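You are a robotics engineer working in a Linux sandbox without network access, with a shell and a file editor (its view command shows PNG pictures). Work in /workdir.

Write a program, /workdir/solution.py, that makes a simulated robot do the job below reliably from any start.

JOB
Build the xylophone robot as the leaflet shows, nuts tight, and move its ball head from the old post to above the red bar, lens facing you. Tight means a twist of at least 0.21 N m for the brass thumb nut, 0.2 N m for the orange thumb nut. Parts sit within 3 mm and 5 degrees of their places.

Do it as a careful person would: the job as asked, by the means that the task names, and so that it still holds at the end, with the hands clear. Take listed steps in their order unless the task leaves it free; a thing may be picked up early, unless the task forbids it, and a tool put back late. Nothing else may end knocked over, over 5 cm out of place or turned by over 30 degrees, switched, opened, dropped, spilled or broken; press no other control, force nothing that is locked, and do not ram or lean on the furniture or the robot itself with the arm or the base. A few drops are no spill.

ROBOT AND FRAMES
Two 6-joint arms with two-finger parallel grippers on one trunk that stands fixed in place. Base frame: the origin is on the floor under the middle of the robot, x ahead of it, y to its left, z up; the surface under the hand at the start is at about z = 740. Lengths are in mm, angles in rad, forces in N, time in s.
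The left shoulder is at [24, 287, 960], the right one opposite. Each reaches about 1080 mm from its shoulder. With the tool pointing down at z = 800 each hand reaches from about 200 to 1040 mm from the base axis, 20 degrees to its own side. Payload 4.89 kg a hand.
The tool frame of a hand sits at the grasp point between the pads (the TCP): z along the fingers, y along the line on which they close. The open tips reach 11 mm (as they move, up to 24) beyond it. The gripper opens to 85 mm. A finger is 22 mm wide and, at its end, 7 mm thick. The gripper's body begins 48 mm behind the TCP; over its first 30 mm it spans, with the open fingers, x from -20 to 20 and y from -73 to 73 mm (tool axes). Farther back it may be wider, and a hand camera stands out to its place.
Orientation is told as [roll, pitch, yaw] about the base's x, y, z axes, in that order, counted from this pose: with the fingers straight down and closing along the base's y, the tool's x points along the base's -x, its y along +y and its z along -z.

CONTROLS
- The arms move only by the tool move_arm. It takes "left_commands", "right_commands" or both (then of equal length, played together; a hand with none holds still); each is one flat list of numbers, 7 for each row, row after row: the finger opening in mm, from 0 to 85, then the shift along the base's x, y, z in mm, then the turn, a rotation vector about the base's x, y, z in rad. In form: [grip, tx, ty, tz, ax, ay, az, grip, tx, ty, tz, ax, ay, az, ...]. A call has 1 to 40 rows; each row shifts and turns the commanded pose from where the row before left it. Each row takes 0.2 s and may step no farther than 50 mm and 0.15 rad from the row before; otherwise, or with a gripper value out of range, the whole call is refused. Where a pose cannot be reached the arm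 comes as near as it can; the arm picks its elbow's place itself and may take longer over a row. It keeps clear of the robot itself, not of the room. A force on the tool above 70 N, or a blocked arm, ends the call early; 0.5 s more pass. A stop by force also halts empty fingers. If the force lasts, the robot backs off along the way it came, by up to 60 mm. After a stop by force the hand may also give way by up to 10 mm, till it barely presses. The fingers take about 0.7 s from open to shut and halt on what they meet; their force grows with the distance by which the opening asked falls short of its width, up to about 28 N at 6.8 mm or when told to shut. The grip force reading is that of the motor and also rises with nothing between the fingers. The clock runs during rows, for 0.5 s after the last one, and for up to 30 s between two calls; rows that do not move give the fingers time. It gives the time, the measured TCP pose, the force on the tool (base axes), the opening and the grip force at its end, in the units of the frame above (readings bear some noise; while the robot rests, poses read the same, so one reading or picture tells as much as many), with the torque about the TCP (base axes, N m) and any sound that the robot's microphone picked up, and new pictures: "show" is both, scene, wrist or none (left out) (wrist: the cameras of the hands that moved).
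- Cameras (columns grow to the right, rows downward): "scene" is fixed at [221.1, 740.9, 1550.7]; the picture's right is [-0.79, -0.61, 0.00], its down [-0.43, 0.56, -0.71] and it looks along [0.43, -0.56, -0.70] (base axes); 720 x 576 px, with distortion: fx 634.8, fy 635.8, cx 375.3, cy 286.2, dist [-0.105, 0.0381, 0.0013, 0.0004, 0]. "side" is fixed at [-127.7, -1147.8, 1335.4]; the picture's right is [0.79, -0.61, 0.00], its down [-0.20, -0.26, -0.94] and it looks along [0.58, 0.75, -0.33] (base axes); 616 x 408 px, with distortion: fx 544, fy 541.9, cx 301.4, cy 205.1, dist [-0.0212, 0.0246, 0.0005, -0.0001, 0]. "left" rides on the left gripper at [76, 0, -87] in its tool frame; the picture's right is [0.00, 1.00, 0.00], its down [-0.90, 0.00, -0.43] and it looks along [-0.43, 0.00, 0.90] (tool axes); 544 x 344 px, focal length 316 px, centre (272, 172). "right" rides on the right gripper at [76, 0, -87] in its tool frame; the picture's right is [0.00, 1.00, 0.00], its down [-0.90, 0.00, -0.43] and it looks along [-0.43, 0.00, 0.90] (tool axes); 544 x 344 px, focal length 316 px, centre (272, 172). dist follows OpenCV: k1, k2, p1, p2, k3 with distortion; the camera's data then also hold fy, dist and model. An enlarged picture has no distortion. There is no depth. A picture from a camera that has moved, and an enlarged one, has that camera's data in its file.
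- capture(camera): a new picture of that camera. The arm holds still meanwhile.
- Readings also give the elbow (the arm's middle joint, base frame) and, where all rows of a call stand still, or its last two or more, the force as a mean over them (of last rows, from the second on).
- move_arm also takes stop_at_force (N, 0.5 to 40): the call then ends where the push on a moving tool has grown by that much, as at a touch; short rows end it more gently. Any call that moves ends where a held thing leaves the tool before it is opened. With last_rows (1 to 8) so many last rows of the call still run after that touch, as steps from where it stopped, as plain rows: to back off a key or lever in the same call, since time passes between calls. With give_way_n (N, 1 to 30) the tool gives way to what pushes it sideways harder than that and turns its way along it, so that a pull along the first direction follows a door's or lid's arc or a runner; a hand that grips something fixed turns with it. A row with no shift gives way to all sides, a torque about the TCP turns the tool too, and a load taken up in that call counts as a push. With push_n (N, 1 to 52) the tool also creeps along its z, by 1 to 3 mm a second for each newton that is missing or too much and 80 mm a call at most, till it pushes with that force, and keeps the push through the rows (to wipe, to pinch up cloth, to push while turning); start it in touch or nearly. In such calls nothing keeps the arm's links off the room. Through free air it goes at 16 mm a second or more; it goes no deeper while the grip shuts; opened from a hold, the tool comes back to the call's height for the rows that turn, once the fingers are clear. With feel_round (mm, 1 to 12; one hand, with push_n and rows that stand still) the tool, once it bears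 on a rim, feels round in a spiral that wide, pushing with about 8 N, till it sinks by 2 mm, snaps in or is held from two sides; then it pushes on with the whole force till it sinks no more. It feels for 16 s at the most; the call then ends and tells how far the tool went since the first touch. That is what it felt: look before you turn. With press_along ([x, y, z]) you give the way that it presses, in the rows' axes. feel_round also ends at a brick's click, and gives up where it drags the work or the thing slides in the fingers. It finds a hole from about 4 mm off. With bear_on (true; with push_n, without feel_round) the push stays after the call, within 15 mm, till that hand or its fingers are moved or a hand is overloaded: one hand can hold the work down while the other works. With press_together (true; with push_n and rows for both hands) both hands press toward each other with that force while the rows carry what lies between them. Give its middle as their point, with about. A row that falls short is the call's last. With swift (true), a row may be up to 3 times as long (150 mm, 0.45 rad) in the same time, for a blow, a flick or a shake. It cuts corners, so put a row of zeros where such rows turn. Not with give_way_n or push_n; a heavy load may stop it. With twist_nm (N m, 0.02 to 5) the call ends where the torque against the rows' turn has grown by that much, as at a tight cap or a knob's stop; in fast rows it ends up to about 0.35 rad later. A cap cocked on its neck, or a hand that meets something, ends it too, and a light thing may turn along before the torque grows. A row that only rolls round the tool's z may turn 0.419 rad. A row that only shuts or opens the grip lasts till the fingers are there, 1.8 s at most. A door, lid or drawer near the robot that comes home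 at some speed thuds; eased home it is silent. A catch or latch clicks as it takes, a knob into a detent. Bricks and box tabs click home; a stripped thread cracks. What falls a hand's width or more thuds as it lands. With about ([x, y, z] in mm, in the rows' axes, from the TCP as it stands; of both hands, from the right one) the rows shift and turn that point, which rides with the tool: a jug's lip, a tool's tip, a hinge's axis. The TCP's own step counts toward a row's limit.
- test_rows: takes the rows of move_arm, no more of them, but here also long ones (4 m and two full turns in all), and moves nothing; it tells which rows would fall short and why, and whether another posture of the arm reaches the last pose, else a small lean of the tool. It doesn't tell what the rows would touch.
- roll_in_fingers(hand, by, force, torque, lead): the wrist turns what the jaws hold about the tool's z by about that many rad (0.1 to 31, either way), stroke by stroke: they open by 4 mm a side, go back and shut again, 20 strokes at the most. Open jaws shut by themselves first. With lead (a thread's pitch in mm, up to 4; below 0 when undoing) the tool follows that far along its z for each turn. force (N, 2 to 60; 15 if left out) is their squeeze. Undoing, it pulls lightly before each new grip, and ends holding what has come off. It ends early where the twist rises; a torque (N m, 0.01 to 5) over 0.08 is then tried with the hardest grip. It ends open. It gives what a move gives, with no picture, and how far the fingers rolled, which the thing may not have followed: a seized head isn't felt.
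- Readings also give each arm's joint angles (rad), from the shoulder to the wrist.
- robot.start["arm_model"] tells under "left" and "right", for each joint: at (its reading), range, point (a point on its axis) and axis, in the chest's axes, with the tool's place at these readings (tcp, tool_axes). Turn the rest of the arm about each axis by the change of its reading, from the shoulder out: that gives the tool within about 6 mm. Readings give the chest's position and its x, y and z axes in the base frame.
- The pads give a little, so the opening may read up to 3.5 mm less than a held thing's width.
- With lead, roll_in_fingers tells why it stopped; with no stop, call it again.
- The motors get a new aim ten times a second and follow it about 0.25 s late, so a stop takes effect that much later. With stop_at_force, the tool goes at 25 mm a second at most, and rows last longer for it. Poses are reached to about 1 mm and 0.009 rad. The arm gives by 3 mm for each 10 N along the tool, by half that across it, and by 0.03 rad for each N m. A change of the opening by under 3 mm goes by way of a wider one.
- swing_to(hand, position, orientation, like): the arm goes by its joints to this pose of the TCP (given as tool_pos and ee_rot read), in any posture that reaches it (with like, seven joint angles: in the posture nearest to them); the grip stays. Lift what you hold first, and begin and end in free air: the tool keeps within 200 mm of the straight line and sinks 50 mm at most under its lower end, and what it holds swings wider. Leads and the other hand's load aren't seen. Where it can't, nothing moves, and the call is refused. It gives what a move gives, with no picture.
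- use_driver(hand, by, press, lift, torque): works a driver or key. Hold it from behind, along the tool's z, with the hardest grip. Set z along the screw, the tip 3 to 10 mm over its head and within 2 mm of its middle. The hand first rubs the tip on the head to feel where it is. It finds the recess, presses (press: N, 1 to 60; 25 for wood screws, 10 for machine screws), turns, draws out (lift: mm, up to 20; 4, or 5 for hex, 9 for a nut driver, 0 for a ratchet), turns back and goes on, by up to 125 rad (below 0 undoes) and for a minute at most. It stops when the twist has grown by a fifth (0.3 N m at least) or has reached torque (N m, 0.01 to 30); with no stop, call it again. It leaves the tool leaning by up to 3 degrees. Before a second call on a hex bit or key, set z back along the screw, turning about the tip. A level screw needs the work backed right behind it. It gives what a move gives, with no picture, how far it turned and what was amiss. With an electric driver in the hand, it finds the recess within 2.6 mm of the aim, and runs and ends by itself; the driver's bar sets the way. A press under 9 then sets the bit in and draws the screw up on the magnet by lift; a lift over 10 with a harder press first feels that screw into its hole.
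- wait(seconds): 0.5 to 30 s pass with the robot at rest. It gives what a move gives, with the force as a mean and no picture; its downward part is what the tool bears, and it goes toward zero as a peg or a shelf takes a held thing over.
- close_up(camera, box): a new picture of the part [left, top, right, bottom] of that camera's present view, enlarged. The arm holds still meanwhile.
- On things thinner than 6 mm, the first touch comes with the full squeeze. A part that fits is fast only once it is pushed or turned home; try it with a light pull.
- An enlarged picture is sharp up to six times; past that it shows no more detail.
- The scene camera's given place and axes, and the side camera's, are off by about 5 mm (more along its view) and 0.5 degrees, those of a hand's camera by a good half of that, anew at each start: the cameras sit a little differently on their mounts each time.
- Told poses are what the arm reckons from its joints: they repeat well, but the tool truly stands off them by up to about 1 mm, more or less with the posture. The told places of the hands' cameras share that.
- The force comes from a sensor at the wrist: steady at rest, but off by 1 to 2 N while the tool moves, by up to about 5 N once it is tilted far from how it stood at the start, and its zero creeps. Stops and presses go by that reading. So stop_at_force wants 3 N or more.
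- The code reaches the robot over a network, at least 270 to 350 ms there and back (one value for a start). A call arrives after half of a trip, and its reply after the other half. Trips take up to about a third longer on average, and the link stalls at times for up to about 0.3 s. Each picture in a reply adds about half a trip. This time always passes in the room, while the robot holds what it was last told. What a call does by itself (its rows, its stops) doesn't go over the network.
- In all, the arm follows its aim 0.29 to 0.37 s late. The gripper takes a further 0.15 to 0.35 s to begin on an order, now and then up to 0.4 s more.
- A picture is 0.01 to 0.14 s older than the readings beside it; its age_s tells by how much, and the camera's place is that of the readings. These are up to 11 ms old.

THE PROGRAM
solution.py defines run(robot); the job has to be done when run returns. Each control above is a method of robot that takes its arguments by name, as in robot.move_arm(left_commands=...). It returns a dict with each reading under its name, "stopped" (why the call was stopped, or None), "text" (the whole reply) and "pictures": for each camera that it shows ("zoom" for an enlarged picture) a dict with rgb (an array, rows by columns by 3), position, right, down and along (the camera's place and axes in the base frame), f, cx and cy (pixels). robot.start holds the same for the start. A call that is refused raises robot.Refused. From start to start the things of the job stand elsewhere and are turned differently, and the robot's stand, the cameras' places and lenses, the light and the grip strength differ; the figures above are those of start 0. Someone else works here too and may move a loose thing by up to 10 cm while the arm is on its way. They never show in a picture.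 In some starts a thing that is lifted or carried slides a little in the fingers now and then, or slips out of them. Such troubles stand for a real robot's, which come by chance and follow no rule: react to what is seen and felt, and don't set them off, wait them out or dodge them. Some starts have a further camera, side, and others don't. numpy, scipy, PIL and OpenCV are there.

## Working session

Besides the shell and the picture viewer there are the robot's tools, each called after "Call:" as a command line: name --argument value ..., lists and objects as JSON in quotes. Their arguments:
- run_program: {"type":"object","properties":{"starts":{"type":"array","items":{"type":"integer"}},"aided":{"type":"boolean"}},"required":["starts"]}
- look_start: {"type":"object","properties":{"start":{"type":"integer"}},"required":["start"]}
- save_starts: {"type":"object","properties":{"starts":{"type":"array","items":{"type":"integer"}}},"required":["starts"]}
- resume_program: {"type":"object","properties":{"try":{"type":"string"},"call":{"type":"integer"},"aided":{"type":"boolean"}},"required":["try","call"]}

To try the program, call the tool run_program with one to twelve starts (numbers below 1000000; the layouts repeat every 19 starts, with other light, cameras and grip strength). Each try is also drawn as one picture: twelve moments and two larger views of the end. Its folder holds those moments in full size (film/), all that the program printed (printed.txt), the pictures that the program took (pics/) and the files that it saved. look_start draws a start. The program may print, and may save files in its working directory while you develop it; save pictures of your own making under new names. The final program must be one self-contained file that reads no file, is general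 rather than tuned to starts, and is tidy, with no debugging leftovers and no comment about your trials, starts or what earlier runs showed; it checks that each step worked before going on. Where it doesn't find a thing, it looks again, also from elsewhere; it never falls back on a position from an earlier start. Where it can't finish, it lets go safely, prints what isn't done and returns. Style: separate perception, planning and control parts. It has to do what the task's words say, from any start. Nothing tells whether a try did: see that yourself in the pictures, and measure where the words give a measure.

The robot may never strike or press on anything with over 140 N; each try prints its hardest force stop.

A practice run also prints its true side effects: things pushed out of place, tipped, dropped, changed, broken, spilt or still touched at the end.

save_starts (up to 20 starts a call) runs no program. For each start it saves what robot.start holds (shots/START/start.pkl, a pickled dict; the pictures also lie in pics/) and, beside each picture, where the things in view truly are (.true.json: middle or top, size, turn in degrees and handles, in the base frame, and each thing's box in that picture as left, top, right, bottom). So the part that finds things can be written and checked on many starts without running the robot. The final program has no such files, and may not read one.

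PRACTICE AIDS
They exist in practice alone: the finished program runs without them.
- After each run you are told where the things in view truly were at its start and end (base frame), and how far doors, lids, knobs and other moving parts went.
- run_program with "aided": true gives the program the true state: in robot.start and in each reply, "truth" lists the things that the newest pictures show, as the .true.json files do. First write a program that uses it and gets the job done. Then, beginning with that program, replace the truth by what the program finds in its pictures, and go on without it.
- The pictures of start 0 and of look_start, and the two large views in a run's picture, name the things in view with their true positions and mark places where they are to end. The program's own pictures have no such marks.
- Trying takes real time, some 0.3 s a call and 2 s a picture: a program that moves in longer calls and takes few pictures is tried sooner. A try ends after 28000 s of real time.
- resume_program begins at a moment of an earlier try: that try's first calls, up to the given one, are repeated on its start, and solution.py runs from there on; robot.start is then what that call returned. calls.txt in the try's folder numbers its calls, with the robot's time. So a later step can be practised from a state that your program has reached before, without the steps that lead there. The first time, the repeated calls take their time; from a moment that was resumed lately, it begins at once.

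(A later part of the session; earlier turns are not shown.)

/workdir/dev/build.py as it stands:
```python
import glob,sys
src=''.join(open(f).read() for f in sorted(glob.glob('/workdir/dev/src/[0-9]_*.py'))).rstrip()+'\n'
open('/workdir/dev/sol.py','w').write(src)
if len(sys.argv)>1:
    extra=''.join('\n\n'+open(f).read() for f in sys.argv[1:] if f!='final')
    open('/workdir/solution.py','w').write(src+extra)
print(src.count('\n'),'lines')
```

```bash
cd /workdir; ls; ls dev dev/src; wc -l dev/src/*; diff -r dev/src_v9 dev/src; cat dev/go.sh; cat dev/hook.py
```

```text
dev
pics
runs
shots
solution.py
start0
dev:
ba0.py
ba1.py
base0.pkl
base_left.pkl
base_right.pkl
build.py
cal_left0.npy
collect.py
data.py
dd.py
ed.py
eng0.py
fl.sh
go.sh
hook.py
lg.sh
lib0.py
lib1.py
m1.py
m2.py
m3.py
m4.py
m5.py
m6.py
mont.py
pr.sh
sol.py
src
src_v1
src_v2
src_v3
src_v4
src_v5
src_v6
src_v7
src_v8
src_v9
t1.py
t10.py
t11.py
t12.py
t13.py
t14.py
t15.py
t16.py
t17.py
t2.py
t3.py
t4.py
t5.py
t6.py
t7.py
t8.py
t9.py
truth.py

dev/src:
1_geometry.py
2_catalogue.py
3_perception.py
4_search.py
5_planning.py
6_control.py
7_job.py
  291 dev/src/1_geometry.py
  257 dev/src/2_catalogue.py
  316 dev/src/3_perception.py
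  302 dev/src/4_search.py
  374 dev/src/5_planning.py
  316 dev/src/6_control.py
  243 dev/src/7_job.py
 2099 total
diff -r dev/src_v9/2_catalogue.py dev/src/2_catalogue.py
199c199
< MALLET_RESTS = [unit(Z - 0.07 * X)]
---
> MALLET_RESTS, HEAD_RESTS = [unit(Z - 0.07 * X)], [Z, -X, unit(-Z - 0.68 * X)]
207,208c207,209
< # count: how many the kit has; repeats: how often it looks the same in a turn about z (0: round)
< Kind = namedtuple("Kind", "count coats repeats rests nips")
---
> # count: how many the kit has; repeats: how often it looks the same in a turn about z (0: round);
> # slide: how much farther than other parts it can slide down between the pads and still be held
> Kind = namedtuple("Kind", "count coats repeats rests nips slide", defaults=[0])
220c221
<     "head": Kind(1, [Coat(("pale", "dark"))], 1, [Z], HEAD_NIPS),
---
>     "head": Kind(1, [Coat(("pale", "dark"))], 1, HEAD_RESTS, HEAD_NIPS, 24),
diff -r dev/src_v9/4_search.py dev/src/4_search.py
239c239,240
<     shifts = grid(span(12, 1.5), [0], span(15, 1.5)) @ pads[:3, :3].T
---
>     slides = np.arange(-15, 16 + KIT[load.kind].slide, 1.5)
>     shifts = grid(span(12, 1.5), [0], slides) @ pads[:3, :3].T
diff -r dev/src_v9/5_planning.py dev/src/5_planning.py
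296,297c296,297
<     A link may be left leaning so far that it tips over onto its underside, and a nut or the
<     collar a few mm over the table, if the fingertips touch first.
---
>     A link or the head may be left leaning so that it tips over onto its underside, and a nut or
>     the collar a few mm over the table, if the fingertips touch first.
304a305,306
>     elif body.kind == "head":
>         ups = ups + [unit(Z + 0.35 * side) for side in at_height(circle(1, sides=8), 0)]
diff -r dev/src_v9/6_control.py dev/src/6_control.py
54c54
<         """Points on the load, and on the hand at each opening that it is about to pass."""
---
>         """Points on the load wherever it may slide, or on the hand as it opens or shuts."""
56c56,57
<             return np.r_[hand_skin(self.opening), apply(self.load.T, self.load.shape.skin(4))]
---
>             held = apply(self.load.T, self.load.shape.skin(4))
>             return np.r_[hand_skin(self.opening), held, held + KIT[self.load.kind].slide * Z]
220c221
<         self.travel(shifted(goal @ inv(self.load.T), 30 * Z))
---
>         self.travel(shifted(goal @ inv(self.load.T), (30 + KIT[self.load.kind].slide) * Z))
diff -r dev/src_v9/7_job.py dev/src/7_job.py
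142c142
<             arm.travel(shifted(tool, -(step.entry + 14) * step.way))
---
>             arm.travel(shifted(tool, -(step.entry + 14 + KIT[step.kind].slide) * step.way))
#!/bin/bash
# usage: go.sh [checkpoint|-] [drops dict] [seed]
cd /workdir
cp dev/hook.py /tmp/hook.py
if [ -n "$1" ] && [ "$1" != - ]; then sed -i "s#^RESUME = None#RESUME = '/workdir/$1'#" /tmp/hook.py; fi
if [ -n "$2" ]; then sed -i "s#^DROPS = {}#DROPS = $2#; s#^SEED = 0#SEED = ${3:-0}#" /tmp/hook.py; fi
python3 dev/build.py /tmp/hook.py
python3 -c "import solution"
import pickle, time, traceback, os
np.set_printoptions(suppress=True, precision=2, linewidth=200)
LOG = []
CALLS = [0]
RESUME = None
DROPS = {}
SEED = 0
ARMED = [None]
RNG = [None]
def log(*a):
    LOG.append(f"[{CALLS[0]}] " + " ".join(str(x) for x in a))
    open("log.txt", "a").write(LOG[-1] + "\n")
import warnings; warnings.filterwarnings('ignore', 'Gimbal')
def ps(T):
    return f"{T[:3,3]} rpy{np.degrees(Rotation.from_matrix(T[:3,:3]).as_euler('xyz'))}"
class Spy:
    def __init__(s, robot): s._r = robot; s.start = robot.start; s.Refused = robot.Refused; s.truth = {}
    def __getattr__(s, name):
        f = getattr(s._r, name)
        def g(**k):
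            CALLS[0] += 1
            if name == "move_arm" and ARMED[0] is not None:
                key = "left_commands" if "left_commands" in k else "right_commands"
                rows = np.reshape(k[key], (-1, 7))
                if rows[0, 0] == 0 and abs(rows[:, 1:4]).sum() > 1:
                    n, w = ARMED[0]
                    if n >= len(rows): ARMED[0] = (n - len(rows), w)
                    else:
                        rows = np.r_[rows, np.zeros((max(0, n + 9 - len(rows)), 7))]
                        rows[n:n + 3, 0] = min(85, w + 8)
                        k = dict(k, **{key: [float(x) for x in rows.ravel()]}); ARMED[0] = None
                        log("   DROP at row", n)
            r = f(**k)
            if name in ("move_arm", "roll_in_fingers"):
                side = k.get("hand") or ("left" if "left_commands" in k else "right")
                opts = {a: b for a, b in k.items() if "commands" not in a and a != "press_along"}
                if opts or r["stopped"] or r.get("heard"):
                    log("  ", name, side, opts, "t", r["time"], "pos", r[side + "_tool_pos"], "F", r[side + "_contact_force"], "w", r[side + "_gripper_width"], "stop:", r["stopped"], "heard:", r.get("heard"))
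                if name == "roll_in_fingers": log("   ROLL", r[side + "_ft_torque"], {a: b for a, b in r.items() if not a.startswith(("left_", "right_", "chest", "text", "pictures", "stopped"))})
            return r
        return g
def wrap(cls, name, before=None, after=None):
    f = getattr(cls, name)
    def g(self, *a, **k):
        if before: before(self, *a, **k)
        try:
            r = f(self, *a, **k)
        except Setback as e:
            log("  !!", name, e); raise
        if after: after(self, r, *a, **k)
        return r
    setattr(cls, name, g)
def state(b):
    return pickle.dumps(dict(bodies=[vars(x) for x in b.scene.bodies], built={n: b.scene.bodies.index(x) for n, x in b.built.items()},
        arms=[{k: (vars(v) if isinstance(v, Body) else v) for k, v in vars(a).items() if k not in ("robot", "scene", "reply")} for a in b.arms], model=b.robot.start["arm_model"], calls=CALLS[0]))
def mk(d):
    x = Body(d["kind"], d["T"]); vars(x).update(d); return x
def restore(b, path):
    d = pickle.load(open(path, "rb")); b.scene.bodies[:] = [mk(x) for x in d["bodies"]]
    b.built = {n: b.scene.bodies[i] for n, i in d["built"].items()}; CALLS[0] = d["calls"]
    b.robot.start = dict(b.robot.start, arm_model=d["model"])
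    for a, v in zip(b.arms, d["arms"]):
        vars(a).update(v); a.load = mk(a.load) if a.load else None; a.reply = b.robot.start
def at_step(b, step):
    CUR[0] = step.name
    log("STEP", step.name, "cpu", round(time.process_time()), "t", max(a.reply["time"] for a in b.arms))
    open(f"ck_{CALLS[0]}.pkl", "wb").write(state(b))
def show_scene(b, *a):
    for a in b.arms: log(a.side, "frame", ps(a.frame), "mount", ps(a.mount))
    log("scene", "; ".join(f"{x.kind} {np.round(x.middle).astype(int)} {x.sureness:.2f}" for x in b.scene.bodies))
def sabotage(b, step):
    n = -DROPS.get(step.name, 0)
    if n <= 0: return
    body = b.scene.loose(step.kind)[0]
    c = pose(apply(body.T, body.shape.solids[0].points.mean(0) if "link" in step.kind else body.shape.middle))
    body.T = c @ nudge(np.r_[0, 0, 0, PI * body.T[:3, 0]]) @ inv(c) @ body.T
    chk = Arm.check_load; Arm.check_load = lambda a: True
    try:
        for k in range(n):
            plan = min(filter(None, [plan_regrasp(b.scene, b.arms, a, body, step.place) for a in b.arms]), key=by_cost)
            arm = b.use(plan.arm); arm.grip = float(plan.grasp.opening); arm.travel(backed_off(plan.grasp.tool, HOVER))
            arm.take(body, plan.grasp); arm.set_down(plan.goal)
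            body = Body(step.kind, plan.goal); b.scene.bodies[:] = [x for x in b.scene.bodies if x.kind != step.kind] + [body]
        b.scene.lose(body)
    except Setback as e:
        log("sabotage failed", e)
    Arm.check_load = chk; log("SABOTAGED")
wrap(Builder, "do", before=sabotage)
wrap(Builder, "do", before=at_step)
wrap(Builder, "get_to_know_the_table", after=show_scene)
wrap(Arm, "take", before=lambda a, body, g: log(" take", a.side, body.kind, ps(body.T), f"sure {body.sureness:.2f} cost {g.cost:.1f} w {g.width} open {g.opening} lean {lean_of(g.tool):.2f}"),
     after=lambda a, r, body, g: log("  held", ps(a.load.T), "w", a.read("gripper_width")))
def arm_drop(a, body, g):
    if RNG[0] is None: RNG[0] = np.random.default_rng(SEED + int(abs(a.robot.start["left_tool_pos"][0] * 10)))
    if DROPS.get(CUR[0], 0) > 0 and FINAL[0]:
        DROPS[CUR[0]] -= 1; ARMED[0] = (int(RNG[0].integers(1, 12)), g.width); PENDING[0] = ARMED[0]; ARMED[0] = None
CUR, FINAL, PENDING = [None], [True], [None]
wrap(Arm, "take", before=arm_drop)
def gripped(a, r, opening):
    if opening == 0 and PENDING[0]: ARMED[0], PENDING[0] = PENDING[0], None
    elif opening: ARMED[0] = None
wrap(Arm, "set_grip", after=gripped)
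_plan_step = plan_step
def plan_step(*a):
    t = time.process_time(); p = _plan_step(*a); FINAL[0] = bool(p and p.is_final)
    if p is None or not p.is_final: log("   plan", None if p is None else f"regrasp {p.arm.side} cost {p.cost:.1f} lean {lean_of(p.grasp.tool):.2f} -> {ps(p.goal)}", f"cpu {time.process_time() - t:.0f}"); dump("plan", bodies=[dict(vars(b)) for b in a[0].bodies], views=[], step=a[2].name, goal=a[3], arms=[(x.side, x.frame, x.tool) for x in a[1]])
    return p
wrap(Arm, "insert", before=lambda a, st, goal: log(" insert goal", ps(goal), "base", (a.frame @ goal)[:3, 3]),
     after=lambda a, r, st, goal: log("  inserted", r, "off", ps(inv(goal) @ a.tool @ a.load.T), "F", a.read("contact_force")))
wrap(Arm, "set_down", before=lambda a, goal: log(" set_down", ps(goal)))
wrap(Builder, "search", before=lambda b, *a: log(" search", a, b.scene.clue))
_ff = find_fallen
def find_fallen(scene, rests, views, spots):
    t = time.process_time(); kind = rests[0][0]
    dump("spot", kind=kind, bodies=[dict(vars(x)) for x in scene.bodies], views=[pack(v) for v in views], spots=spots if len(spots) < 30000 else None)
    r = _ff(scene, rests, views, spots)
    log("   spot", kind, len(rests), len(spots), f"cpu {time.process_time() - t:.0f}", " | ".join(f"{x.sureness:.2f} {np.round(x.middle)} up {x.T[2,:3].round(1)}" for x in r[:2]))
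    return r
_print = print
def print(*a):
    log("PRINT", *a)
    if not DROPS or "slipped" not in str(a): _print(*a)
def spy_fn(name, fmt):
    f = globals()[name]
    def g(*a, **k):
        r = f(*a, **k); log("  ", name, fmt(r, *a, **k)); return r
    globals()[name] = g
def pack(v):
    names = {id(s): k for k, s in SHAPES.items()}; names.update({id(fingers(w)): w for w in range(86)})
    return dict(pic=dict(rgb=cv2.imencode(".png", v.rgb)[1], f=v.focal, cx=v.centre[0] + .5, cy=v.centre[1] + .5, position=v.told[:3, 3], right=v.told[:3, 0], down=v.told[:3, 1], along=v.told[:3, 2]),
                camera=v.camera, tool=v.tool, blockers=[(names[id(s)], T) for s, T in v.blockers])
def dump(tag, **k):
    pickle.dump(k, open(f"d_{CALLS[0]:04d}_{tag}.pkl", "wb"))
def f_hand(r, load, view, opening):
    dump("hand", kind=load.kind, T=load.T, views=[pack(view)], opening=opening)
    return f"{load.kind} sup {r.support:.2f} seen {r.seen} d {(r.T - load.T)[:3,3]} {np.degrees(turn_between(load.T, r.T))}"
def f_place(r, kind, goal, way, views):
    dump("place", kind=kind, T=goal, way=way, views=[pack(v) for v in views])
    return f"{kind} sup {r.support:.2f} seen {r.seen} d {ps(inv(goal) @ r.T)}"
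spy_fn("fit_in_hand", f_hand); spy_fn("fit_in_place", f_place)
_review = review
def review(scene, views, spots):
    before = {id(b): (b.kind, b.middle) for b in scene.loose()}
    dump("review", bodies=[dict(vars(b)) for b in scene.bodies], views=[pack(v) for v in views], spots=spots if len(spots) < 9000 else None)
    _review(scene, views, spots)
    now = {id(b): b for b in scene.loose()}
    ch = [f"-{k}{np.round(m)}" for i, (k, m) in before.items() if i not in now] + [f"+{b.kind}{np.round(b.middle)}{b.sureness:.2f}" for i, b in now.items() if i not in before]
    if ch and before: log("   review", *ch)
spy_fn("calibrate", lambda r, *a: f"sup {r[2]:.2f}")
_reg = Arm.register
def reg(a, p):
    f = a.frame; _reg(a, p); log("   register", (a.frame - f)[:3, 3]) if norm(a.frame - f) > .6 else 0
Arm.register = reg
_rem = Builder.remeasure
def rem(b, body, arm, p):
    _rem(b, body, arm, p); n = [k for k, x in b.built.items() if x is body][0]
    log("   remeasure", n, ps(inv(PLACES[n]) @ body.T))
Builder.remeasure = rem
_run = run
def run(robot):
    if RESUME:
        Builder.get_to_know_the_table = lambda b: restore(b, RESUME)
        _do = Builder.do
        Builder.do = lambda b, st: None if st.name in b.built else _do(b, st)
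    try:
        _run(Spy(robot))
    except Exception:
        robot.capture(camera="scene")
        log(traceback.format_exc()); print(traceback.format_exc())
    log("END cpu", round(time.process_time()))
```

```bash
cd /workdir; cat dev/src/7_job.py
```

```text
# ======================================================================================
# The job
# ======================================================================================

SURVEY = {
    "left": [(40, 90), (150, 450), (-70, 450), (-290, 430), (-290, 60)],
    "right": [(40, -20), (150, -310), (-70, -310), (-290, -290)],
}
CALIBRATION = [(400, 0, 0), (215, 0, 0), (225, 1.4, 0), (225, 0, 0.35), (225, -1.4, 0),
               (225, 0, -0.45)]  # distance, yaw and pitch


class Builder:
    def __init__(self, robot):
        self.robot, self.scene = robot, Scene()
        self.arms = [Arm(robot, side, self.scene) for side in ("left", "right")]
        self.built = {"xylophone": self.scene.bodies[0]}

    def use(self, arm):
        """Gets the other arm out of this one's way."""
        for other in self.arms:
            if other is not arm:
                other.park()
        return arm

    def find_bench(self):
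        """A first guess of where the xylophone stands, by its red bar."""
        pictures = [self.robot.start["pictures"][arm.side] for arm in self.arms]
        places = [(arm, x, y * arm.reach.sign) for x in (520, 680, 400) for y in (130, 350)
                  for arm in self.arms]
        while pictures or places:
            if not pictures:
                arm, x, y = places.pop(0)
                arm.move(tool_pose((x, y, 1130)))
                pictures.append(arm.picture())
            picture = pictures.pop()
            frame = find_red_bar(View(picture, told_pose(picture), None, []), 740)
            if frame is not None:
                return frame
        raise Setback("the xylophone is not to be seen")

    def calibrate_arm(self, arm):
        target = np.array([-40, 85 + 55 * arm.reach.sign, 40])
        for nearer in (0, 20):
            views = [arm.view_of(arm.face(target, distance - nearer, yaw=yaw, pitch=pitch),
                                 self.scene.bodies[:1]) for distance, yaw, pitch in CALIBRATION]
            arm.frame, arm.mount, support = calibrate(views, arm.frame, arm.mount)
            if support > 0.65:
                return
        raise Setback("the pictures do not fit the xylophone")

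    def overview(self, arm, **wishes):
        return [(arm, self.use(arm).face(np.r_[place, 0], 430, **wishes))
                for place in SURVEY[arm.side]]

    def get_to_know_the_table(self):
        frame = self.find_bench()
        head, leaflet = Body("head", HEAD_AT_START, True), Body("leaflet", pose((60, 60, 0)), True)
        self.scene.bodies += [head, leaflet]
        shots = []
        for arm in self.arms:
            arm.frame = frame
        for arm in self.arms[::-1]:
            self.use(arm).set_grip(85)
            self.calibrate_arm(arm)
            shots += self.overview(arm)
        views = [arm.view_of(picture, [head, leaflet]) for arm, picture in shots]
        leaflet.T = find_leaflet([views[0], views[len(SURVEY["right"])]]).T
        head.T = follow(head, views, 3, PI).T
        review(self.scene, [arm.view_of(picture) for arm, picture in shots], table_points(3))

    def look_at(self, place, distance, turn=0.0):
        """Views of a place from three sides."""
        arm = self.use(min(self.arms, key=lambda arm: norm(arm.reach.shoulder - place)))
        return [arm.view_of(arm.face(place, distance, yaw=yaw + turn, pitch=pitch))
                for yaw, pitch in ((-1.2, -0.3), (0, 0.3), (1.2, -0.3))]

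    def bear_out(self, guess, turn):
        """Takes a close look at what may be a fallen part, and adds it to the scene if it is."""
        views = self.look_at(guess.middle, 220, turn)
        spots = spots_around(guess.middle, 10 + guess.shape.radius / 2)
        found = find_fallen(self.scene, ways_to_lie(guess.kind), views, spots)
        if found and found[0].sureness > 0.42:
            found[0].examined = True
            self.scene.bodies.append(found[0])
            return True
        return False

    def search(self, kind, turn):
        """Looks for a missing part, first where it was last, and then all over the table."""
        clue, self.scene.clue, ruled_out = self.scene.clue, None, []
        rests = ways_to_lie(kind)
        likely = [rest for rest in rests if lies_flat(*rest)]
        for place in [None] if clue is None else [clue * [1, 1, 0], None]:
            if place is None:
                shots = [shot for arm in self.arms for shot in self.overview(arm, yaw=turn)]
                views, near = [arm.view_of(picture) for arm, picture in shots], table_points(3)
            else:
                views, near = self.look_at(place, 380, turn), spots_around(place, 200)
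            for some, spots, least in ((likely, table_points(3), 0.38), (rests, near, 0.25)):
                for guess in find_fallen(self.scene, some, views, spots)[:3]:
                    if guess.sureness > least and not any(overlap(guess, x) for x in ruled_out):
                        if self.bear_out(guess, turn):
                            return
                        ruled_out.append(guess)

    def goal_of(self, step):
        """The step's place, moved along with the play that its parent has taken up."""
        play = self.built[step.parent].T @ inv(PLACES[step.parent])
        return shifted(step.place, apply(play, step.place[:3, 3]) - step.place[:3, 3])

    def pick_up(self, step):
        """Takes a part for the step once a look from just above it has borne the plan out."""
        looked_at = None
        for _ in range(8):
            plan = plan_step(self.scene, self.arms, step, self.goal_of(step))
            if plan is None:
                raise Setback(f"no {step.kind} is seen that the hands can take")
            arm, body, hover = self.use(plan.arm), plan.body, backed_off(plan.grasp.tool, HOVER)
            if looked_at is body and is_near(hover, arm.tool, 25):
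                arm.take(body, plan.grasp)
                return plan
            arm.grip, looked_at = float(plan.grasp.opening), body
            arm.travel(hover)
            review(self.scene, [arm.view_of(arm.picture())], spots_around(body.middle, 110))
            if body not in self.scene.bodies or (body.sureness < 0.55 and not body.examined):
                self.scene.lose(body)
                raise Setback(f"the {step.kind} is not as it was seen")
        raise Setback(f"no firm plan is found for the {step.kind}")

    def remeasure(self, body, arm, picture):
        """Takes up the play that a built part has on its seat."""
        fit = fit_within_play(body, arm.view_of(picture, [body]))
        if fit.support > 0.6:
            body.T = fit.T

    def fit_part(self, step, plan):
        """Takes the held part to its place and puts it in."""
        arm, spin = plan.arm, inv(self.goal_of(step)) @ plan.goal
        for _ in range(4):
            tool = self.goal_of(step) @ spin @ inv(arm.load.T)
            arm.travel(shifted(tool, -(step.entry + 14 + KIT[step.kind].slide) * step.way))
            picture = arm.picture()
            arm.register(picture)
            if step.parent != "xylophone":
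                self.remeasure(self.built[step.parent], arm, picture)
            goal = self.goal_of(step) @ spin
            if not arm.check_load():
                break
            tool = goal @ inv(arm.load.T)
            if lean_of(tool) > step.lean:
                break
            if not can_put(self.scene, arm.reach, None, tool, arm.opening, step.way, step.entry, 1):
                break
            if arm.insert(step, goal):
                arm.true_up(step, goal)
                return goal
        raise Setback(f"the {step.name} did not go in")

    def confirm(self, step, arm, goal, is_fast):
        """Looks whether the part that the hand has left sits in its place."""
        body, views = Body(step.kind, goal, fixed=True), []
        self.scene.bodies.append(body)
        for tolerance, yaw, pitch in ((1.5, None, None), (2.2, -0.6, -0.45), (2.8, 0.9, -0.3)):
            if views:
                arm.face(body.middle, 210, yaw=yaw, pitch=pitch)
            arm.register(arm.picture())
            views.append(arm.view_of(arm.picture(body.middle, body.shape.radius + 15), [body]))
            fit = fit_in_place(step.kind, goal, step.way, views)
            if step.kind == "carriage":
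                fit = fit._replace(T=likeliest_twin(step.kind, fit.T, views))
            if (is_fast and fit.support > 0.55 and norm((fit.T - goal)[:3, 3]) < tolerance
                    and norm(turn_between(goal, fit.T)) < 0.07):
                body.T = shifted(fit.T, (goal - fit.T)[2, 3] * Z)
                self.built[step.name] = body
                return
        if fit.support > 0.55:
            body.T, body.fixed, body.askew, body.thread = fit.T, False, True, step.thread
            body.exit = ((goal - fit.T)[:3, 3] @ step.way - step.entry - 6) * step.way
            raise Setback(f"the {step.name} is not fast in its place")
        self.scene.lose(body)
        raise Setback(f"the {step.name} is not seen in its place")

    def clear_hand(self, arm):
        """Sets down whatever the hand holds."""
        if arm.load:
            body = Body(arm.load.kind, arm.tool @ arm.load.T)
            found = plan_setting_down(self.scene, arm.reach, body, arm.load.T, arm.opening,
                                      free_places(self.scene, [arm.reach], body), body.T)
            if found:
                arm.set_down(found[1])
            else:
                self.scene.lose(arm.lower())

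    def attempt(self, step):
        plan = self.pick_up(step)
        arm = plan.arm
        if not plan.is_final:
            return arm.set_down(plan.goal)
        goal = self.fit_part(step, plan)
        if step.thread:
            return self.confirm(step, arm, goal, arm.tighten(step.thread, goal[2, 3]))
        self.scene.bodies.remove(arm.let_go())
        return self.confirm(step, arm, goal, True)

    def do(self, step):
        for body in self.scene.bodies:
            if body.kind == step.kind and body not in self.built.values():
                body.fixed = False
        for number in range(12):
            try:
                for arm in self.arms:
                    self.clear_hand(arm)
                if sum(body.kind == step.kind for body in self.scene.bodies) < KIT[step.kind].count:
                    self.search(step.kind, 0.4 * ((number + 1) % 3 - 1))
                self.attempt(step)
            except Setback as setback:
                print(setback)
            if step.name in self.built:
                return
        raise Setback(f"giving up on the {step.name}")

    def withdraw(self):
        """Lets go of whatever is held, and takes both hands away."""
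        for arm in sorted(self.arms, key=lambda arm: arm.parked):
            for action in (self.clear_hand, Arm.lower, Arm.park):
                try:
                    action(arm)
                except (Setback, self.robot.Refused) as trouble:
                    print(trouble)


def run(robot):
    builder = Builder(robot)
    try:
        builder.get_to_know_the_table()
        for step in STEPS:
            builder.do(step)
    except (Setback, robot.Refused) as trouble:
        print(trouble)
    builder.withdraw()
    undone = [step.name for step in STEPS if step.name not in builder.built]
    print("not done: " + ", ".join(undone) if undone else "the xylophone robot is built")
```

```bash
cd /workdir; cat dev/src/6_control.py; sed -n 150,257p dev/src/2_catalogue.py
```

```text
# ======================================================================================
# Control
# ======================================================================================

PUSH = 9  # N; a part slides in the fingers when it is pushed much harder
GIVE = 0.3  # mm that the arm gives along the tool for each N
TIGHT = 0.3  # N m that a nut has to take
TIGHTER = 0.4  # N m of a last short turn, for a margin; a weak grip may slip before that
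TORQUE_STOP = "torque asked for"


class Setback(Exception):
    """A step did not work out; it may be tried again."""


class Arm:
    """One arm with its gripper and camera, commanded in the bench frame."""

    def __init__(self, robot, side, scene):
        self.robot, self.side, self.scene = robot, side, scene
        self.reply = robot.start
        self.frame = np.eye(4)  # the bench frame, as this arm finds it in the robot's frame
        self.mount = np.eye(4)  # how the camera truly sits, from where it is told to
        self.bias = np.zeros(3)  # from the tool's reading to where the camera's data put it
        self.aim = self.sensed()  # the commanded pose, in the robot's frame
        self.grip = float(self.opening)
        self.load = None  # the held Body, with its pose in the tool's frame
        self.width = 0  # the opening at which it was gripped
        self.parked = False
        self.missed = []  # poses that it has fallen short of

    def read(self, name):
        return np.array(self.reply[f"{self.side}_{name}"], float)

    def sensed(self):
        return pose(self.read("tool_pos") + self.bias, *self.read("ee_rot")[::-1]) @ DOWN

    @property
    def tool(self):
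        return inv(self.frame) @ self.sensed()

    @property
    def reach(self):
        start = self.robot.start
        shoulder = np.add(start["chest position"], start["arm_model"][self.side]["point"][0])
        return Reach(self.side, apply(inv(self.frame), shoulder), self.scene, self.missed)

    @property
    def opening(self):
        return int(np.clip(round(float(self.read("gripper_width"))), 0, 85))

    @property
    def skin(self):
        """Points on the load wherever it may slide, or on the hand as it opens or shuts."""
        if self.load:
            held = apply(self.load.T, self.load.shape.skin(4))
            return np.r_[hand_skin(self.opening), held, held + KIT[self.load.kind].slide * Z]
        count = int(abs(self.grip - self.opening) / 20) + 2
        openings = set(np.linspace(self.opening, self.grip, count).astype(int).tolist())
        return np.concatenate([HAND_BACK.skin(12), *(fingers(o).skin(4) for o in openings)])

    def play(self, poses, **options):
        """Moves through the poses, one row each; tells why the move was stopped, if it was."""
        self.parked, before = False, self.tool
        for first in range(0, len(poses), 40):
            path = [self.aim] + [self.frame @ T for T in poses[first:first + 40]]
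            rows = [float(number) for A, B in zip(path, path[1:])
                    for number in (self.grip, *(B - A)[:3, 3], *turn_between(A, B))]
            self.reply = self.robot.move_arm(**{f"{self.side}_commands": rows}, **options)
            stopped = self.reply["stopped"]
            self.aim = self.sensed() if stopped or "push_n" in options else path[-1]
            if self.load and (self.opening < 0.7 * self.width or "left the" in str(stopped)):
                self.give_up_load(before)
            if stopped:
                return stopped
        return None

    def give_up_load(self, before):
        """Notes where the held part was lost, on the way from an earlier pose of the tool."""
        kind, self.load = self.load.kind, None
        back = (before - self.tool)[:3, 3]
        self.scene.clue = self.tool[:3, 3] + back * min(0.5, 130 / (norm(back) + 1))
        self.set_grip(min(85, self.width + 8))
        raise Setback(f"the {kind} slipped out of the fingers")

    def move(self, *goals, step=42, **options):
        poses = [inv(self.frame) @ self.aim]
        for goal in goals:
            poses += self.reach.steps(poses[-1], goal, step, 0.12) + [goal]
        return self.play(poses[1:-1], **options)

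    def stand(self, rows, **options):
        return self.play([inv(self.frame) @ self.aim] * rows, **options)

        self.grip = float(opening)
        self.stand(3)

    def travel(self, goal):
        self.settle()
        for margin in (12, 4):
            route = plan_route(self.scene, self.reach, self.skin, self.tool, goal, margin)
            if route is not None:
                break
        else:
            raise Setback("there is no free way for the hand")
        stopped = self.move(*route, step=26 if self.load else 42) if route else None
        if stopped:
            raise Setback(f"the arm was stopped on its way ({stopped})")
        if not is_near(self.tool, goal, 8, 0.06):
            self.missed.append(goal)
            raise Setback("the arm fell short of where it was to go")

    def park(self):
        if not self.parked:
            self.travel(inv(self.frame) @ tool_pose((430, 620 * self.reach.sign, 1120)))
        self.parked = True

    def view_of(self, picture, skip=()):
        told = inv(self.frame) @ told_pose(picture)
        tool = told @ inv(CAMERA_MOUNT)
        blockers = [(fingers(self.opening), tool)]
        blockers += [(body.shape, body.T) for body in self.scene.bodies
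                     if body.fixed and body not in skip]
        if self.load and self.load not in skip:
            blockers.append((self.load.shape, tool @ self.load.T))
        return View(picture, told @ self.mount, tool, blockers)

    def picture(self, at=None, radius=None):
        """The camera's whole view, or an enlargement of what is within a radius of a point."""
        if at is None:
            picture = self.robot.capture(camera=self.side)["pictures"][self.side]
        else:
            local = apply(inv(self.tool @ CAMERA_MOUNT), at)
            depth = max(local[2], 30)
            half = PICTURE / 2 * np.clip(2 * radius * FOCAL / depth / PICTURE[1], 1 / 6, 0.999)
            middle = np.clip(PICTURE / 2 + FOCAL * local[:2] / depth, half, PICTURE - half)
            box = [float(edge) for edge in np.r_[middle - half, middle + half]]
            picture = self.robot.close_up(camera=self.side, box=box)["pictures"]["zoom"]
        self.bias += (told_pose(picture) @ inv(CAMERA_MOUNT) - self.sensed())[:3, 3] / 2
        return picture

    def settle(self):
        """In free air, takes the pose that the tool has come to as the commanded one."""
        self.aim = shifted(self.aim, (self.sensed() - self.aim)[:3, 3])
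        if norm(turn_between(self.aim, self.sensed())) > 0.008:
            self.aim = self.sensed()

    def face(self, target, distance, **wishes):
        """Takes the camera to where it has the target in view, and gives its picture."""
        options = viewpoints(self.scene, self.reach, self.skin, target, distance, **wishes)
        for T in itertools.islice(options, 4):
            with contextlib.suppress(Setback):
                self.travel(T)
                return self.picture()
        raise Setback("there is no place to look from")

    def register(self, picture):
        """Takes up the small error that the arm has in its present posture."""
        base = self.scene.bodies[0]
        fit = refine(base.shape, base.T, [self.view_of(picture, [base])], (1, 1, 0.4, 0, 0, 0),
                     reaches=(2, 1.2, 0.7))
        if fit.support > 0.5 and fit.seen > 80:
            self.frame = self.frame @ fit.T

    def check_load(self):
        """Measures how the held part sits in the fingers now."""
        load = self.load
        picture = self.picture(apply(self.tool, load.middle), load.shape.radius + 12)
        fit = fit_in_hand(load, self.view_of(picture, [load]), self.opening)
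        if fit.support > 0.5:
            load.T = fit.T
        return fit.support > 0.5

    def take(self, body, grasp):
        """Comes down on a part from above its grasp, grips it and lifts it."""
        self.grip = float(grasp.opening)
        top = apply(body.T, body.shape.corners)[:, 2].max()
        above = np.clip(top + 30 - grasp.tool[2, 3], 15, HOVER)
        self.move(backed_off(grasp.tool, above))
        self.settle()
        if self.move(grasp.tool, step=5, stop_at_force=5):
            if norm((self.tool - grasp.tool)[:3, 3]) > 2.5:
                self.move(backed_off(grasp.tool, HOVER))
                self.scene.lose(body)
                raise Setback(f"the fingers met something on the way to the {body.kind}")
            self.move(backed_off(self.tool, 1.5))
        self.set_grip(0)
        if abs(self.opening - grasp.width) > 3.5:
            self.set_grip(grasp.opening)
            self.move(backed_off(grasp.tool, HOVER))
            self.scene.lose(body)
            raise Setback(f"the fingers did not close on the {body.kind}")
        self.scene.bodies.remove(body)
        self.load, self.width = Body(body.kind, inv(self.tool) @ body.T), self.opening
        self.load.T[1, 3] = (inv(grasp.tool) @ body.T)[1, 3]
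        if body.thread:
            self.unscrew(body.thread)
        free = shifted(self.tool if body.thread else grasp.tool, body.exit)
        self.move(free, backed_off(free, 25), step=15)

    def let_go(self):
        """Opens the fingers and draws them back; gives the part as it was left."""
        body, self.load = Body(self.load.kind, self.tool @ self.load.T), None
        self.scene.bodies.append(body)
        self.set_grip(self.opening + 8)
        self.move(backed_off(self.tool, 20), backed_off(self.tool, HOVER), step=20)
        return body

    def lower(self):
        """Lowers the held part, if any, until it touches, and lets go; gives it as it was left."""
        if not self.load:
            return None
        height = lowest(self.load.shape, self.tool @ self.load.T)
        self.settle()
        self.move(shifted(self.tool, -(height + 4) * Z), step=3, stop_at_force=3)
        return self.let_go()

    def set_down(self, goal):
        """Puts the held part on the table."""
        self.travel(shifted(goal @ inv(self.load.T), (30 + KIT[self.load.kind].slide) * Z))
        self.check_load()
        self.move(shifted(goal @ inv(self.load.T), 15 * Z))
        body = self.lower()
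        body.T, body.moved = goal, True
        if not lies_flat(body.kind, goal):
            self.scene.lose(body)

    def press(self, way, left_to_go, **options):
        """Pushes the held part on along a way for as long as it goes, and eases off again."""
        way_for_robot = [float(x) for x in self.frame[:3, :3] @ way]
        for _ in range(4):
            before = left_to_go()
            self.stand(8, push_n=PUSH, press_along=way_for_robot, **options)
            if before - left_to_go() < 4 or left_to_go() < -1.5 or "feel_round" in options:
                break
        give = GIVE * (0.5 + 0.5 * abs(way @ self.tool[:3, 2]))
        self.move(shifted(self.tool, -(PUSH - 2) * give * way))
        self.aim = self.sensed()

    def insert(self, step, goal):
        """Feels the held part into its place, or else draws it out again; tells if it went in."""
        def standing_out():
            return (goal - self.tool @ self.load.T)[:3, 3] @ way

        def draw_out(clearance):
            self.move(shifted(self.tool, (standing_out() - step.entry - clearance) * way), step=5)

        enough = step.entry - 2.5 if step.thread else 2.5
        tool, way = goal @ inv(self.load.T), step.way
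        sideways = way[2] == 0
        self.settle()
        # A level push that misses its hole would tip the carriage over, so the hole is felt for.
        for rise in (0, 2, -2, 4, -4) if sideways else (0,):
            self.move(shifted(tool, rise * Z - (step.entry + 4) * way), step=10)
            self.move(shifted(tool, rise * Z + 2 * way), step=4 - sideways, stop_at_force=4)
            if not sideways or standing_out() < step.entry - 8:
                break
            draw_out(4)
        else:
            return False
        if standing_out() > 0.5:
            self.press(way, standing_out, give_way_n=1.5)
        if standing_out() > enough and not sideways:
            self.press(way, standing_out, feel_round=3)
            self.press(way, standing_out, give_way_n=1.5)
        self.check_load()
        if -3 < standing_out() < enough:
            return True
        draw_out(14)
        return False

    def true_up(self, step, goal):
        """Uses the seated part's play to offset its parent's, and to turn the head straight."""
        astray = (goal - step.place)[:3, 3] * [1, 1, 0]
        if norm(astray) > 1.2 and not step.thread:
            self.move(shifted(self.tool, -0.9 * unit(astray)))
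        for _ in range(3):
            seated = self.tool @ self.load.T
            turn = turn_between(seated, goal)[2]
            if step.kind != "head" or abs(turn) < 0.02:
                return
            self.move(seated @ pose(yaw=turn) @ inv(self.load.T))
            self.check_load()

    def roll(self, angle, pitch, torque):
        """Turns a nut by up to this angle, or for a minute; tells what stopped it, if anything."""
        self.reply = self.robot.roll_in_fingers(
            hand=self.side, by=angle, lead=pitch if angle > 0 else -pitch, torque=torque)
        self.aim, self.grip = self.sensed(), float(self.opening)
        return self.reply["stopped"] or ""

    def unscrew(self, pitch):
        """Turns a nut off its thread, and ends holding it."""
        for _ in range(6):
            if self.roll(-31, pitch, 2 * TIGHTER):
                break
        self.set_grip(0)

    def tighten(self, pitch, seat):
        """Turns the held nut down to the seat's height and leaves it; tells whether it is tight.

        The fingertips are kept well above the nut's foot, or they would drag the link round.
        """
        foot, self.load = (self.tool @ self.load.T)[2, 3], None
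        for angle in [2.5] + [8] * 12:
            stopped = self.roll(angle, pitch, TIGHT)
            if stopped:
                break
            foot = max(seat, foot - pitch * self.reply["fingers rolled"] / (2 * PI))
            rise = foot + 4.5 + fingertip(self.width) - self.tool[2, 3]
            self.move(shifted(self.tool, rise * Z))
        if TORQUE_STOP in stopped and TORQUE_STOP not in self.roll(1, pitch, TIGHTER):
            stopped = self.roll(8, pitch, TIGHT)
        self.move(backed_off(self.tool, HOVER), step=20)
        return TORQUE_STOP in stopped
    "collar": sleeve(13.8, 12, 6.1),
    "brass nut": thumb_nut(15, 4.25),
    "orange nut": thumb_nut(13, 3.25),
    "lower link": stud(peg(link(), (10, 10), 12, 23, (LINK, 0), 0, 2, 3), 3, 23, 36, (LINK, 0)),
    "upper link": peg(link(), (8, 8), 12, 37, (LINK, 0), PI / 4, 1),
    "head": ball_head(),
}
HAND_BACK, TRIM = hand_back(), trim()

# The logarithms of red / green, blue / green and green, each less the table's: middle, spread.
COLOURS = {
    "pale": ((0.16, -0.16, 0.6), (0.09, 0.12, 0.85)),
    "dark": ((0.16, -0.10, -1.1), (0.11, 0.12, 0.95)),
    "steel": ((0.16, -0.13, -0.3), (0.12, 0.13, 1.9)),
    "copper": ((0.65, -0.5, -0.7), (0.42, 0.65, 1.4)),
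    "wood": ((0.26, -0.42, 0.3), (0.14, 0.21, 0.7)),
    "violet": ((0.1, 0.25, -0.6), (0.12, 0.2, 0.7)),
    "brass": ((0.36, -1.25, 0.0), (0.16, 0.6, 0.8)),
    "orange": ((0.72, -1.0, -0.1), (0.32, 0.55, 0.95)),
    "teal": ((-0.5, -0.05, 0.0), (0.33, 0.12, 0.9)),
}

# A place to hold a part by: a point between the pads, the line they close on, and its drawback.
# A nip that is not firm serves only to move the part to an open place.
Nip = namedtuple("Nip", "point axis width cost firm", defaults=[True])


def round_nips(width, length, *heights, cost=0):
    """Nips across a round part, with spares for when it is upside down or in a narrow place."""
    axes = at_height(circle(1, sides=24)[:12], 0)
    nips = [Nip(z * Z, axis, width, cost + 2 * k) for k, z in enumerate(heights) for axis in axes]
    nips += [Nip((length - heights[0]) * Z, axis, width, cost + 3, False) for axis in axes]
    return nips + [Nip(length / 2 * Z, Z, length, cost + 8, False)]


CARRIAGE_NIPS = [Nip(np.array([x, 0, z]), axis, width, cost) for x, z, axis, width, cost in (
    (0, 15, Y, 28, 0), (0, 24, Y, 28, 1), (14, 15, Y, 28, 2), (-14, 15, Y, 28, 2),
    (0, 15, X, 61, 3), (0, 24, X, 61, 4))]
LINK_NIPS = [Nip(np.array([x, 0, 10.3]), Y, 28, cost)
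             for x, cost in ((5, 0), (18, 2), (42, 7), (75, 12))]
LINK_NIPS += [Nip(np.array([42, 0, 3]), Y, 28, 7, False)]
LINK_NIPS += [Nip(np.array([x, y, 6]), Z, 12, 6, False) for x in (42, 15, 62) for y in (-10, 10)]
MALLET_NIPS = [Nip(-48 * X, Y, 6, 0), Nip(-66 * X, Y, 6, 2)]
MALLET_NIPS += [Nip(-x * X, Y, 6, 6, False) for x in (88, 77, 34, 20)]
MALLET_NIPS += [Nip(-114.3 * X, axis, 22, 8, False) for axis in (Y, unit(Y + X), unit(Y - X))]
HEAD_NIPS = [Nip(16 * Z, Y, 56, 0)] + round_nips(57, 51, 23, cost=8)

# The directions of a part that may be up when it lies on the table, the proper one first.
ROLLER_RESTS, NUT_RESTS, BOX_RESTS = [Z, X], [Z, X, -Z], [Z, X, -X, Y, -Y, -Z]
MALLET_RESTS, HEAD_RESTS = [unit(Z - 0.07 * X)], [Z, -X, unit(-Z - 0.68 * X)]
LINK_RESTS = BOX_RESTS[:5] + [unit(Y - 0.43 * Z), unit(-Y - 0.43 * Z), unit(0.25 * X - Z)]

# The colours that a part may show between two heights.
Coat = namedtuple("Coat", "colours low high", defaults=[-99, 99])
PALE, DARK = [Coat(("pale",))], [Coat(("dark",))]
SOLENOID_COATS = [Coat(("steel",), -1, 16), Coat(("copper",), 18, 30), Coat(("steel",), 32, 41)]

# count: how many the kit has; repeats: how often it looks the same in a turn about z (0: round);
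# slide: how much farther than other parts it can slide down between the pads and still be held
Kind = namedtuple("Kind", "count coats repeats rests nips slide", defaults=[0])
KIT = {
    "rack": Kind(1, DARK, 2, [Z], []),
    "carriage": Kind(3, PALE, 1, BOX_RESTS, CARRIAGE_NIPS),
    "solenoid": Kind(3, SOLENOID_COATS, 0, ROLLER_RESTS, round_nips(18, 40, 28, 18)),
    "mallet": Kind(3, [Coat(("wood", "violet"))], 1, MALLET_RESTS, MALLET_NIPS),
    "column": Kind(1, PALE, 0, ROLLER_RESTS, round_nips(32, 55, 42, 28)),
    "collar": Kind(1, DARK, 0, ROLLER_RESTS, round_nips(28, 12, 10.3, 6)),
    "brass nut": Kind(1, [Coat(("brass",))], 0, NUT_RESTS, round_nips(29, 15, 10.5)),
    "orange nut": Kind(1, [Coat(("orange",))], 0, NUT_RESTS, round_nips(25.5, 15, 10.5)),
    "lower link": Kind(1, PALE, 1, LINK_RESTS, LINK_NIPS),
    "upper link": Kind(1, [Coat(("teal",))], 1, LINK_RESTS, LINK_NIPS),
    "head": Kind(1, [Coat(("pale", "dark"))], 1, HEAD_RESTS, HEAD_NIPS, 24),
}
AS_LAID_OUT = [(kind, pose(17 * Z * (kind == "mallet"))) for kind in KIT if kind != "head"]


class Step(namedtuple("Step", "name kind parent place way entry thread", defaults=[None])):
    """A part goes to a place on its parent, along a way; for the last entry mm it is engaged.

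    For a nut, thread is the pitch.
    """

    @property
    def lean(self):
        """How far the hand may lean as it puts the part in."""
        return 0.06 if self.thread else 0.45


# The leaflet shows the orange nut and the collar in one step. The nut comes first here, as the
# upper link hangs askew until it is clamped.
STEPS = [
    *(Step(f"carriage {k}", "carriage", "xylophone", pose((x, y, 39.1)), -Z, 9.5)
      for k, (x, y) in enumerate(TENONS, 1)),
    *(Step(f"solenoid {k}", "solenoid", f"carriage {k}", pose((x + 16.5, y, 54.8)), -Z, 15.5)
      for k, (x, y) in enumerate(TENONS, 1)),
    *(Step(f"mallet {k}", "mallet", f"carriage {k}", pose((x, y, 62.1)), X, 30.5)
      for k, (x, y) in enumerate(TENONS, 1)),
    Step("column", "column", "xylophone", pose((0, 0, 39.1)), -Z, 81),
    Step("lower link", "lower link", "xylophone", pose((0, 0, 94.1), -0.75 * PI), -Z, 26),
    Step("brass nut", "brass nut", "xylophone", pose((0, 0, 106.1)), -Z, 14, 1.25),
    Step("upper link", "upper link", "lower link", pose((-60, -60, 106.1), 0.75 * PI), -Z, 24),
    Step("orange nut", "orange nut", "lower link", pose((-60, -60, 118.1)), -Z, 12, 1.0),
    Step("collar", "collar", "upper link", pose((-120, 0, 118.1)), -Z, 25),
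    Step("head", "head", "upper link", pose((-120, 0, 130.1), PI), -Z, 13),
]
PLACES = {"xylophone": np.eye(4), **{step.name: step.place for step in STEPS}}
```

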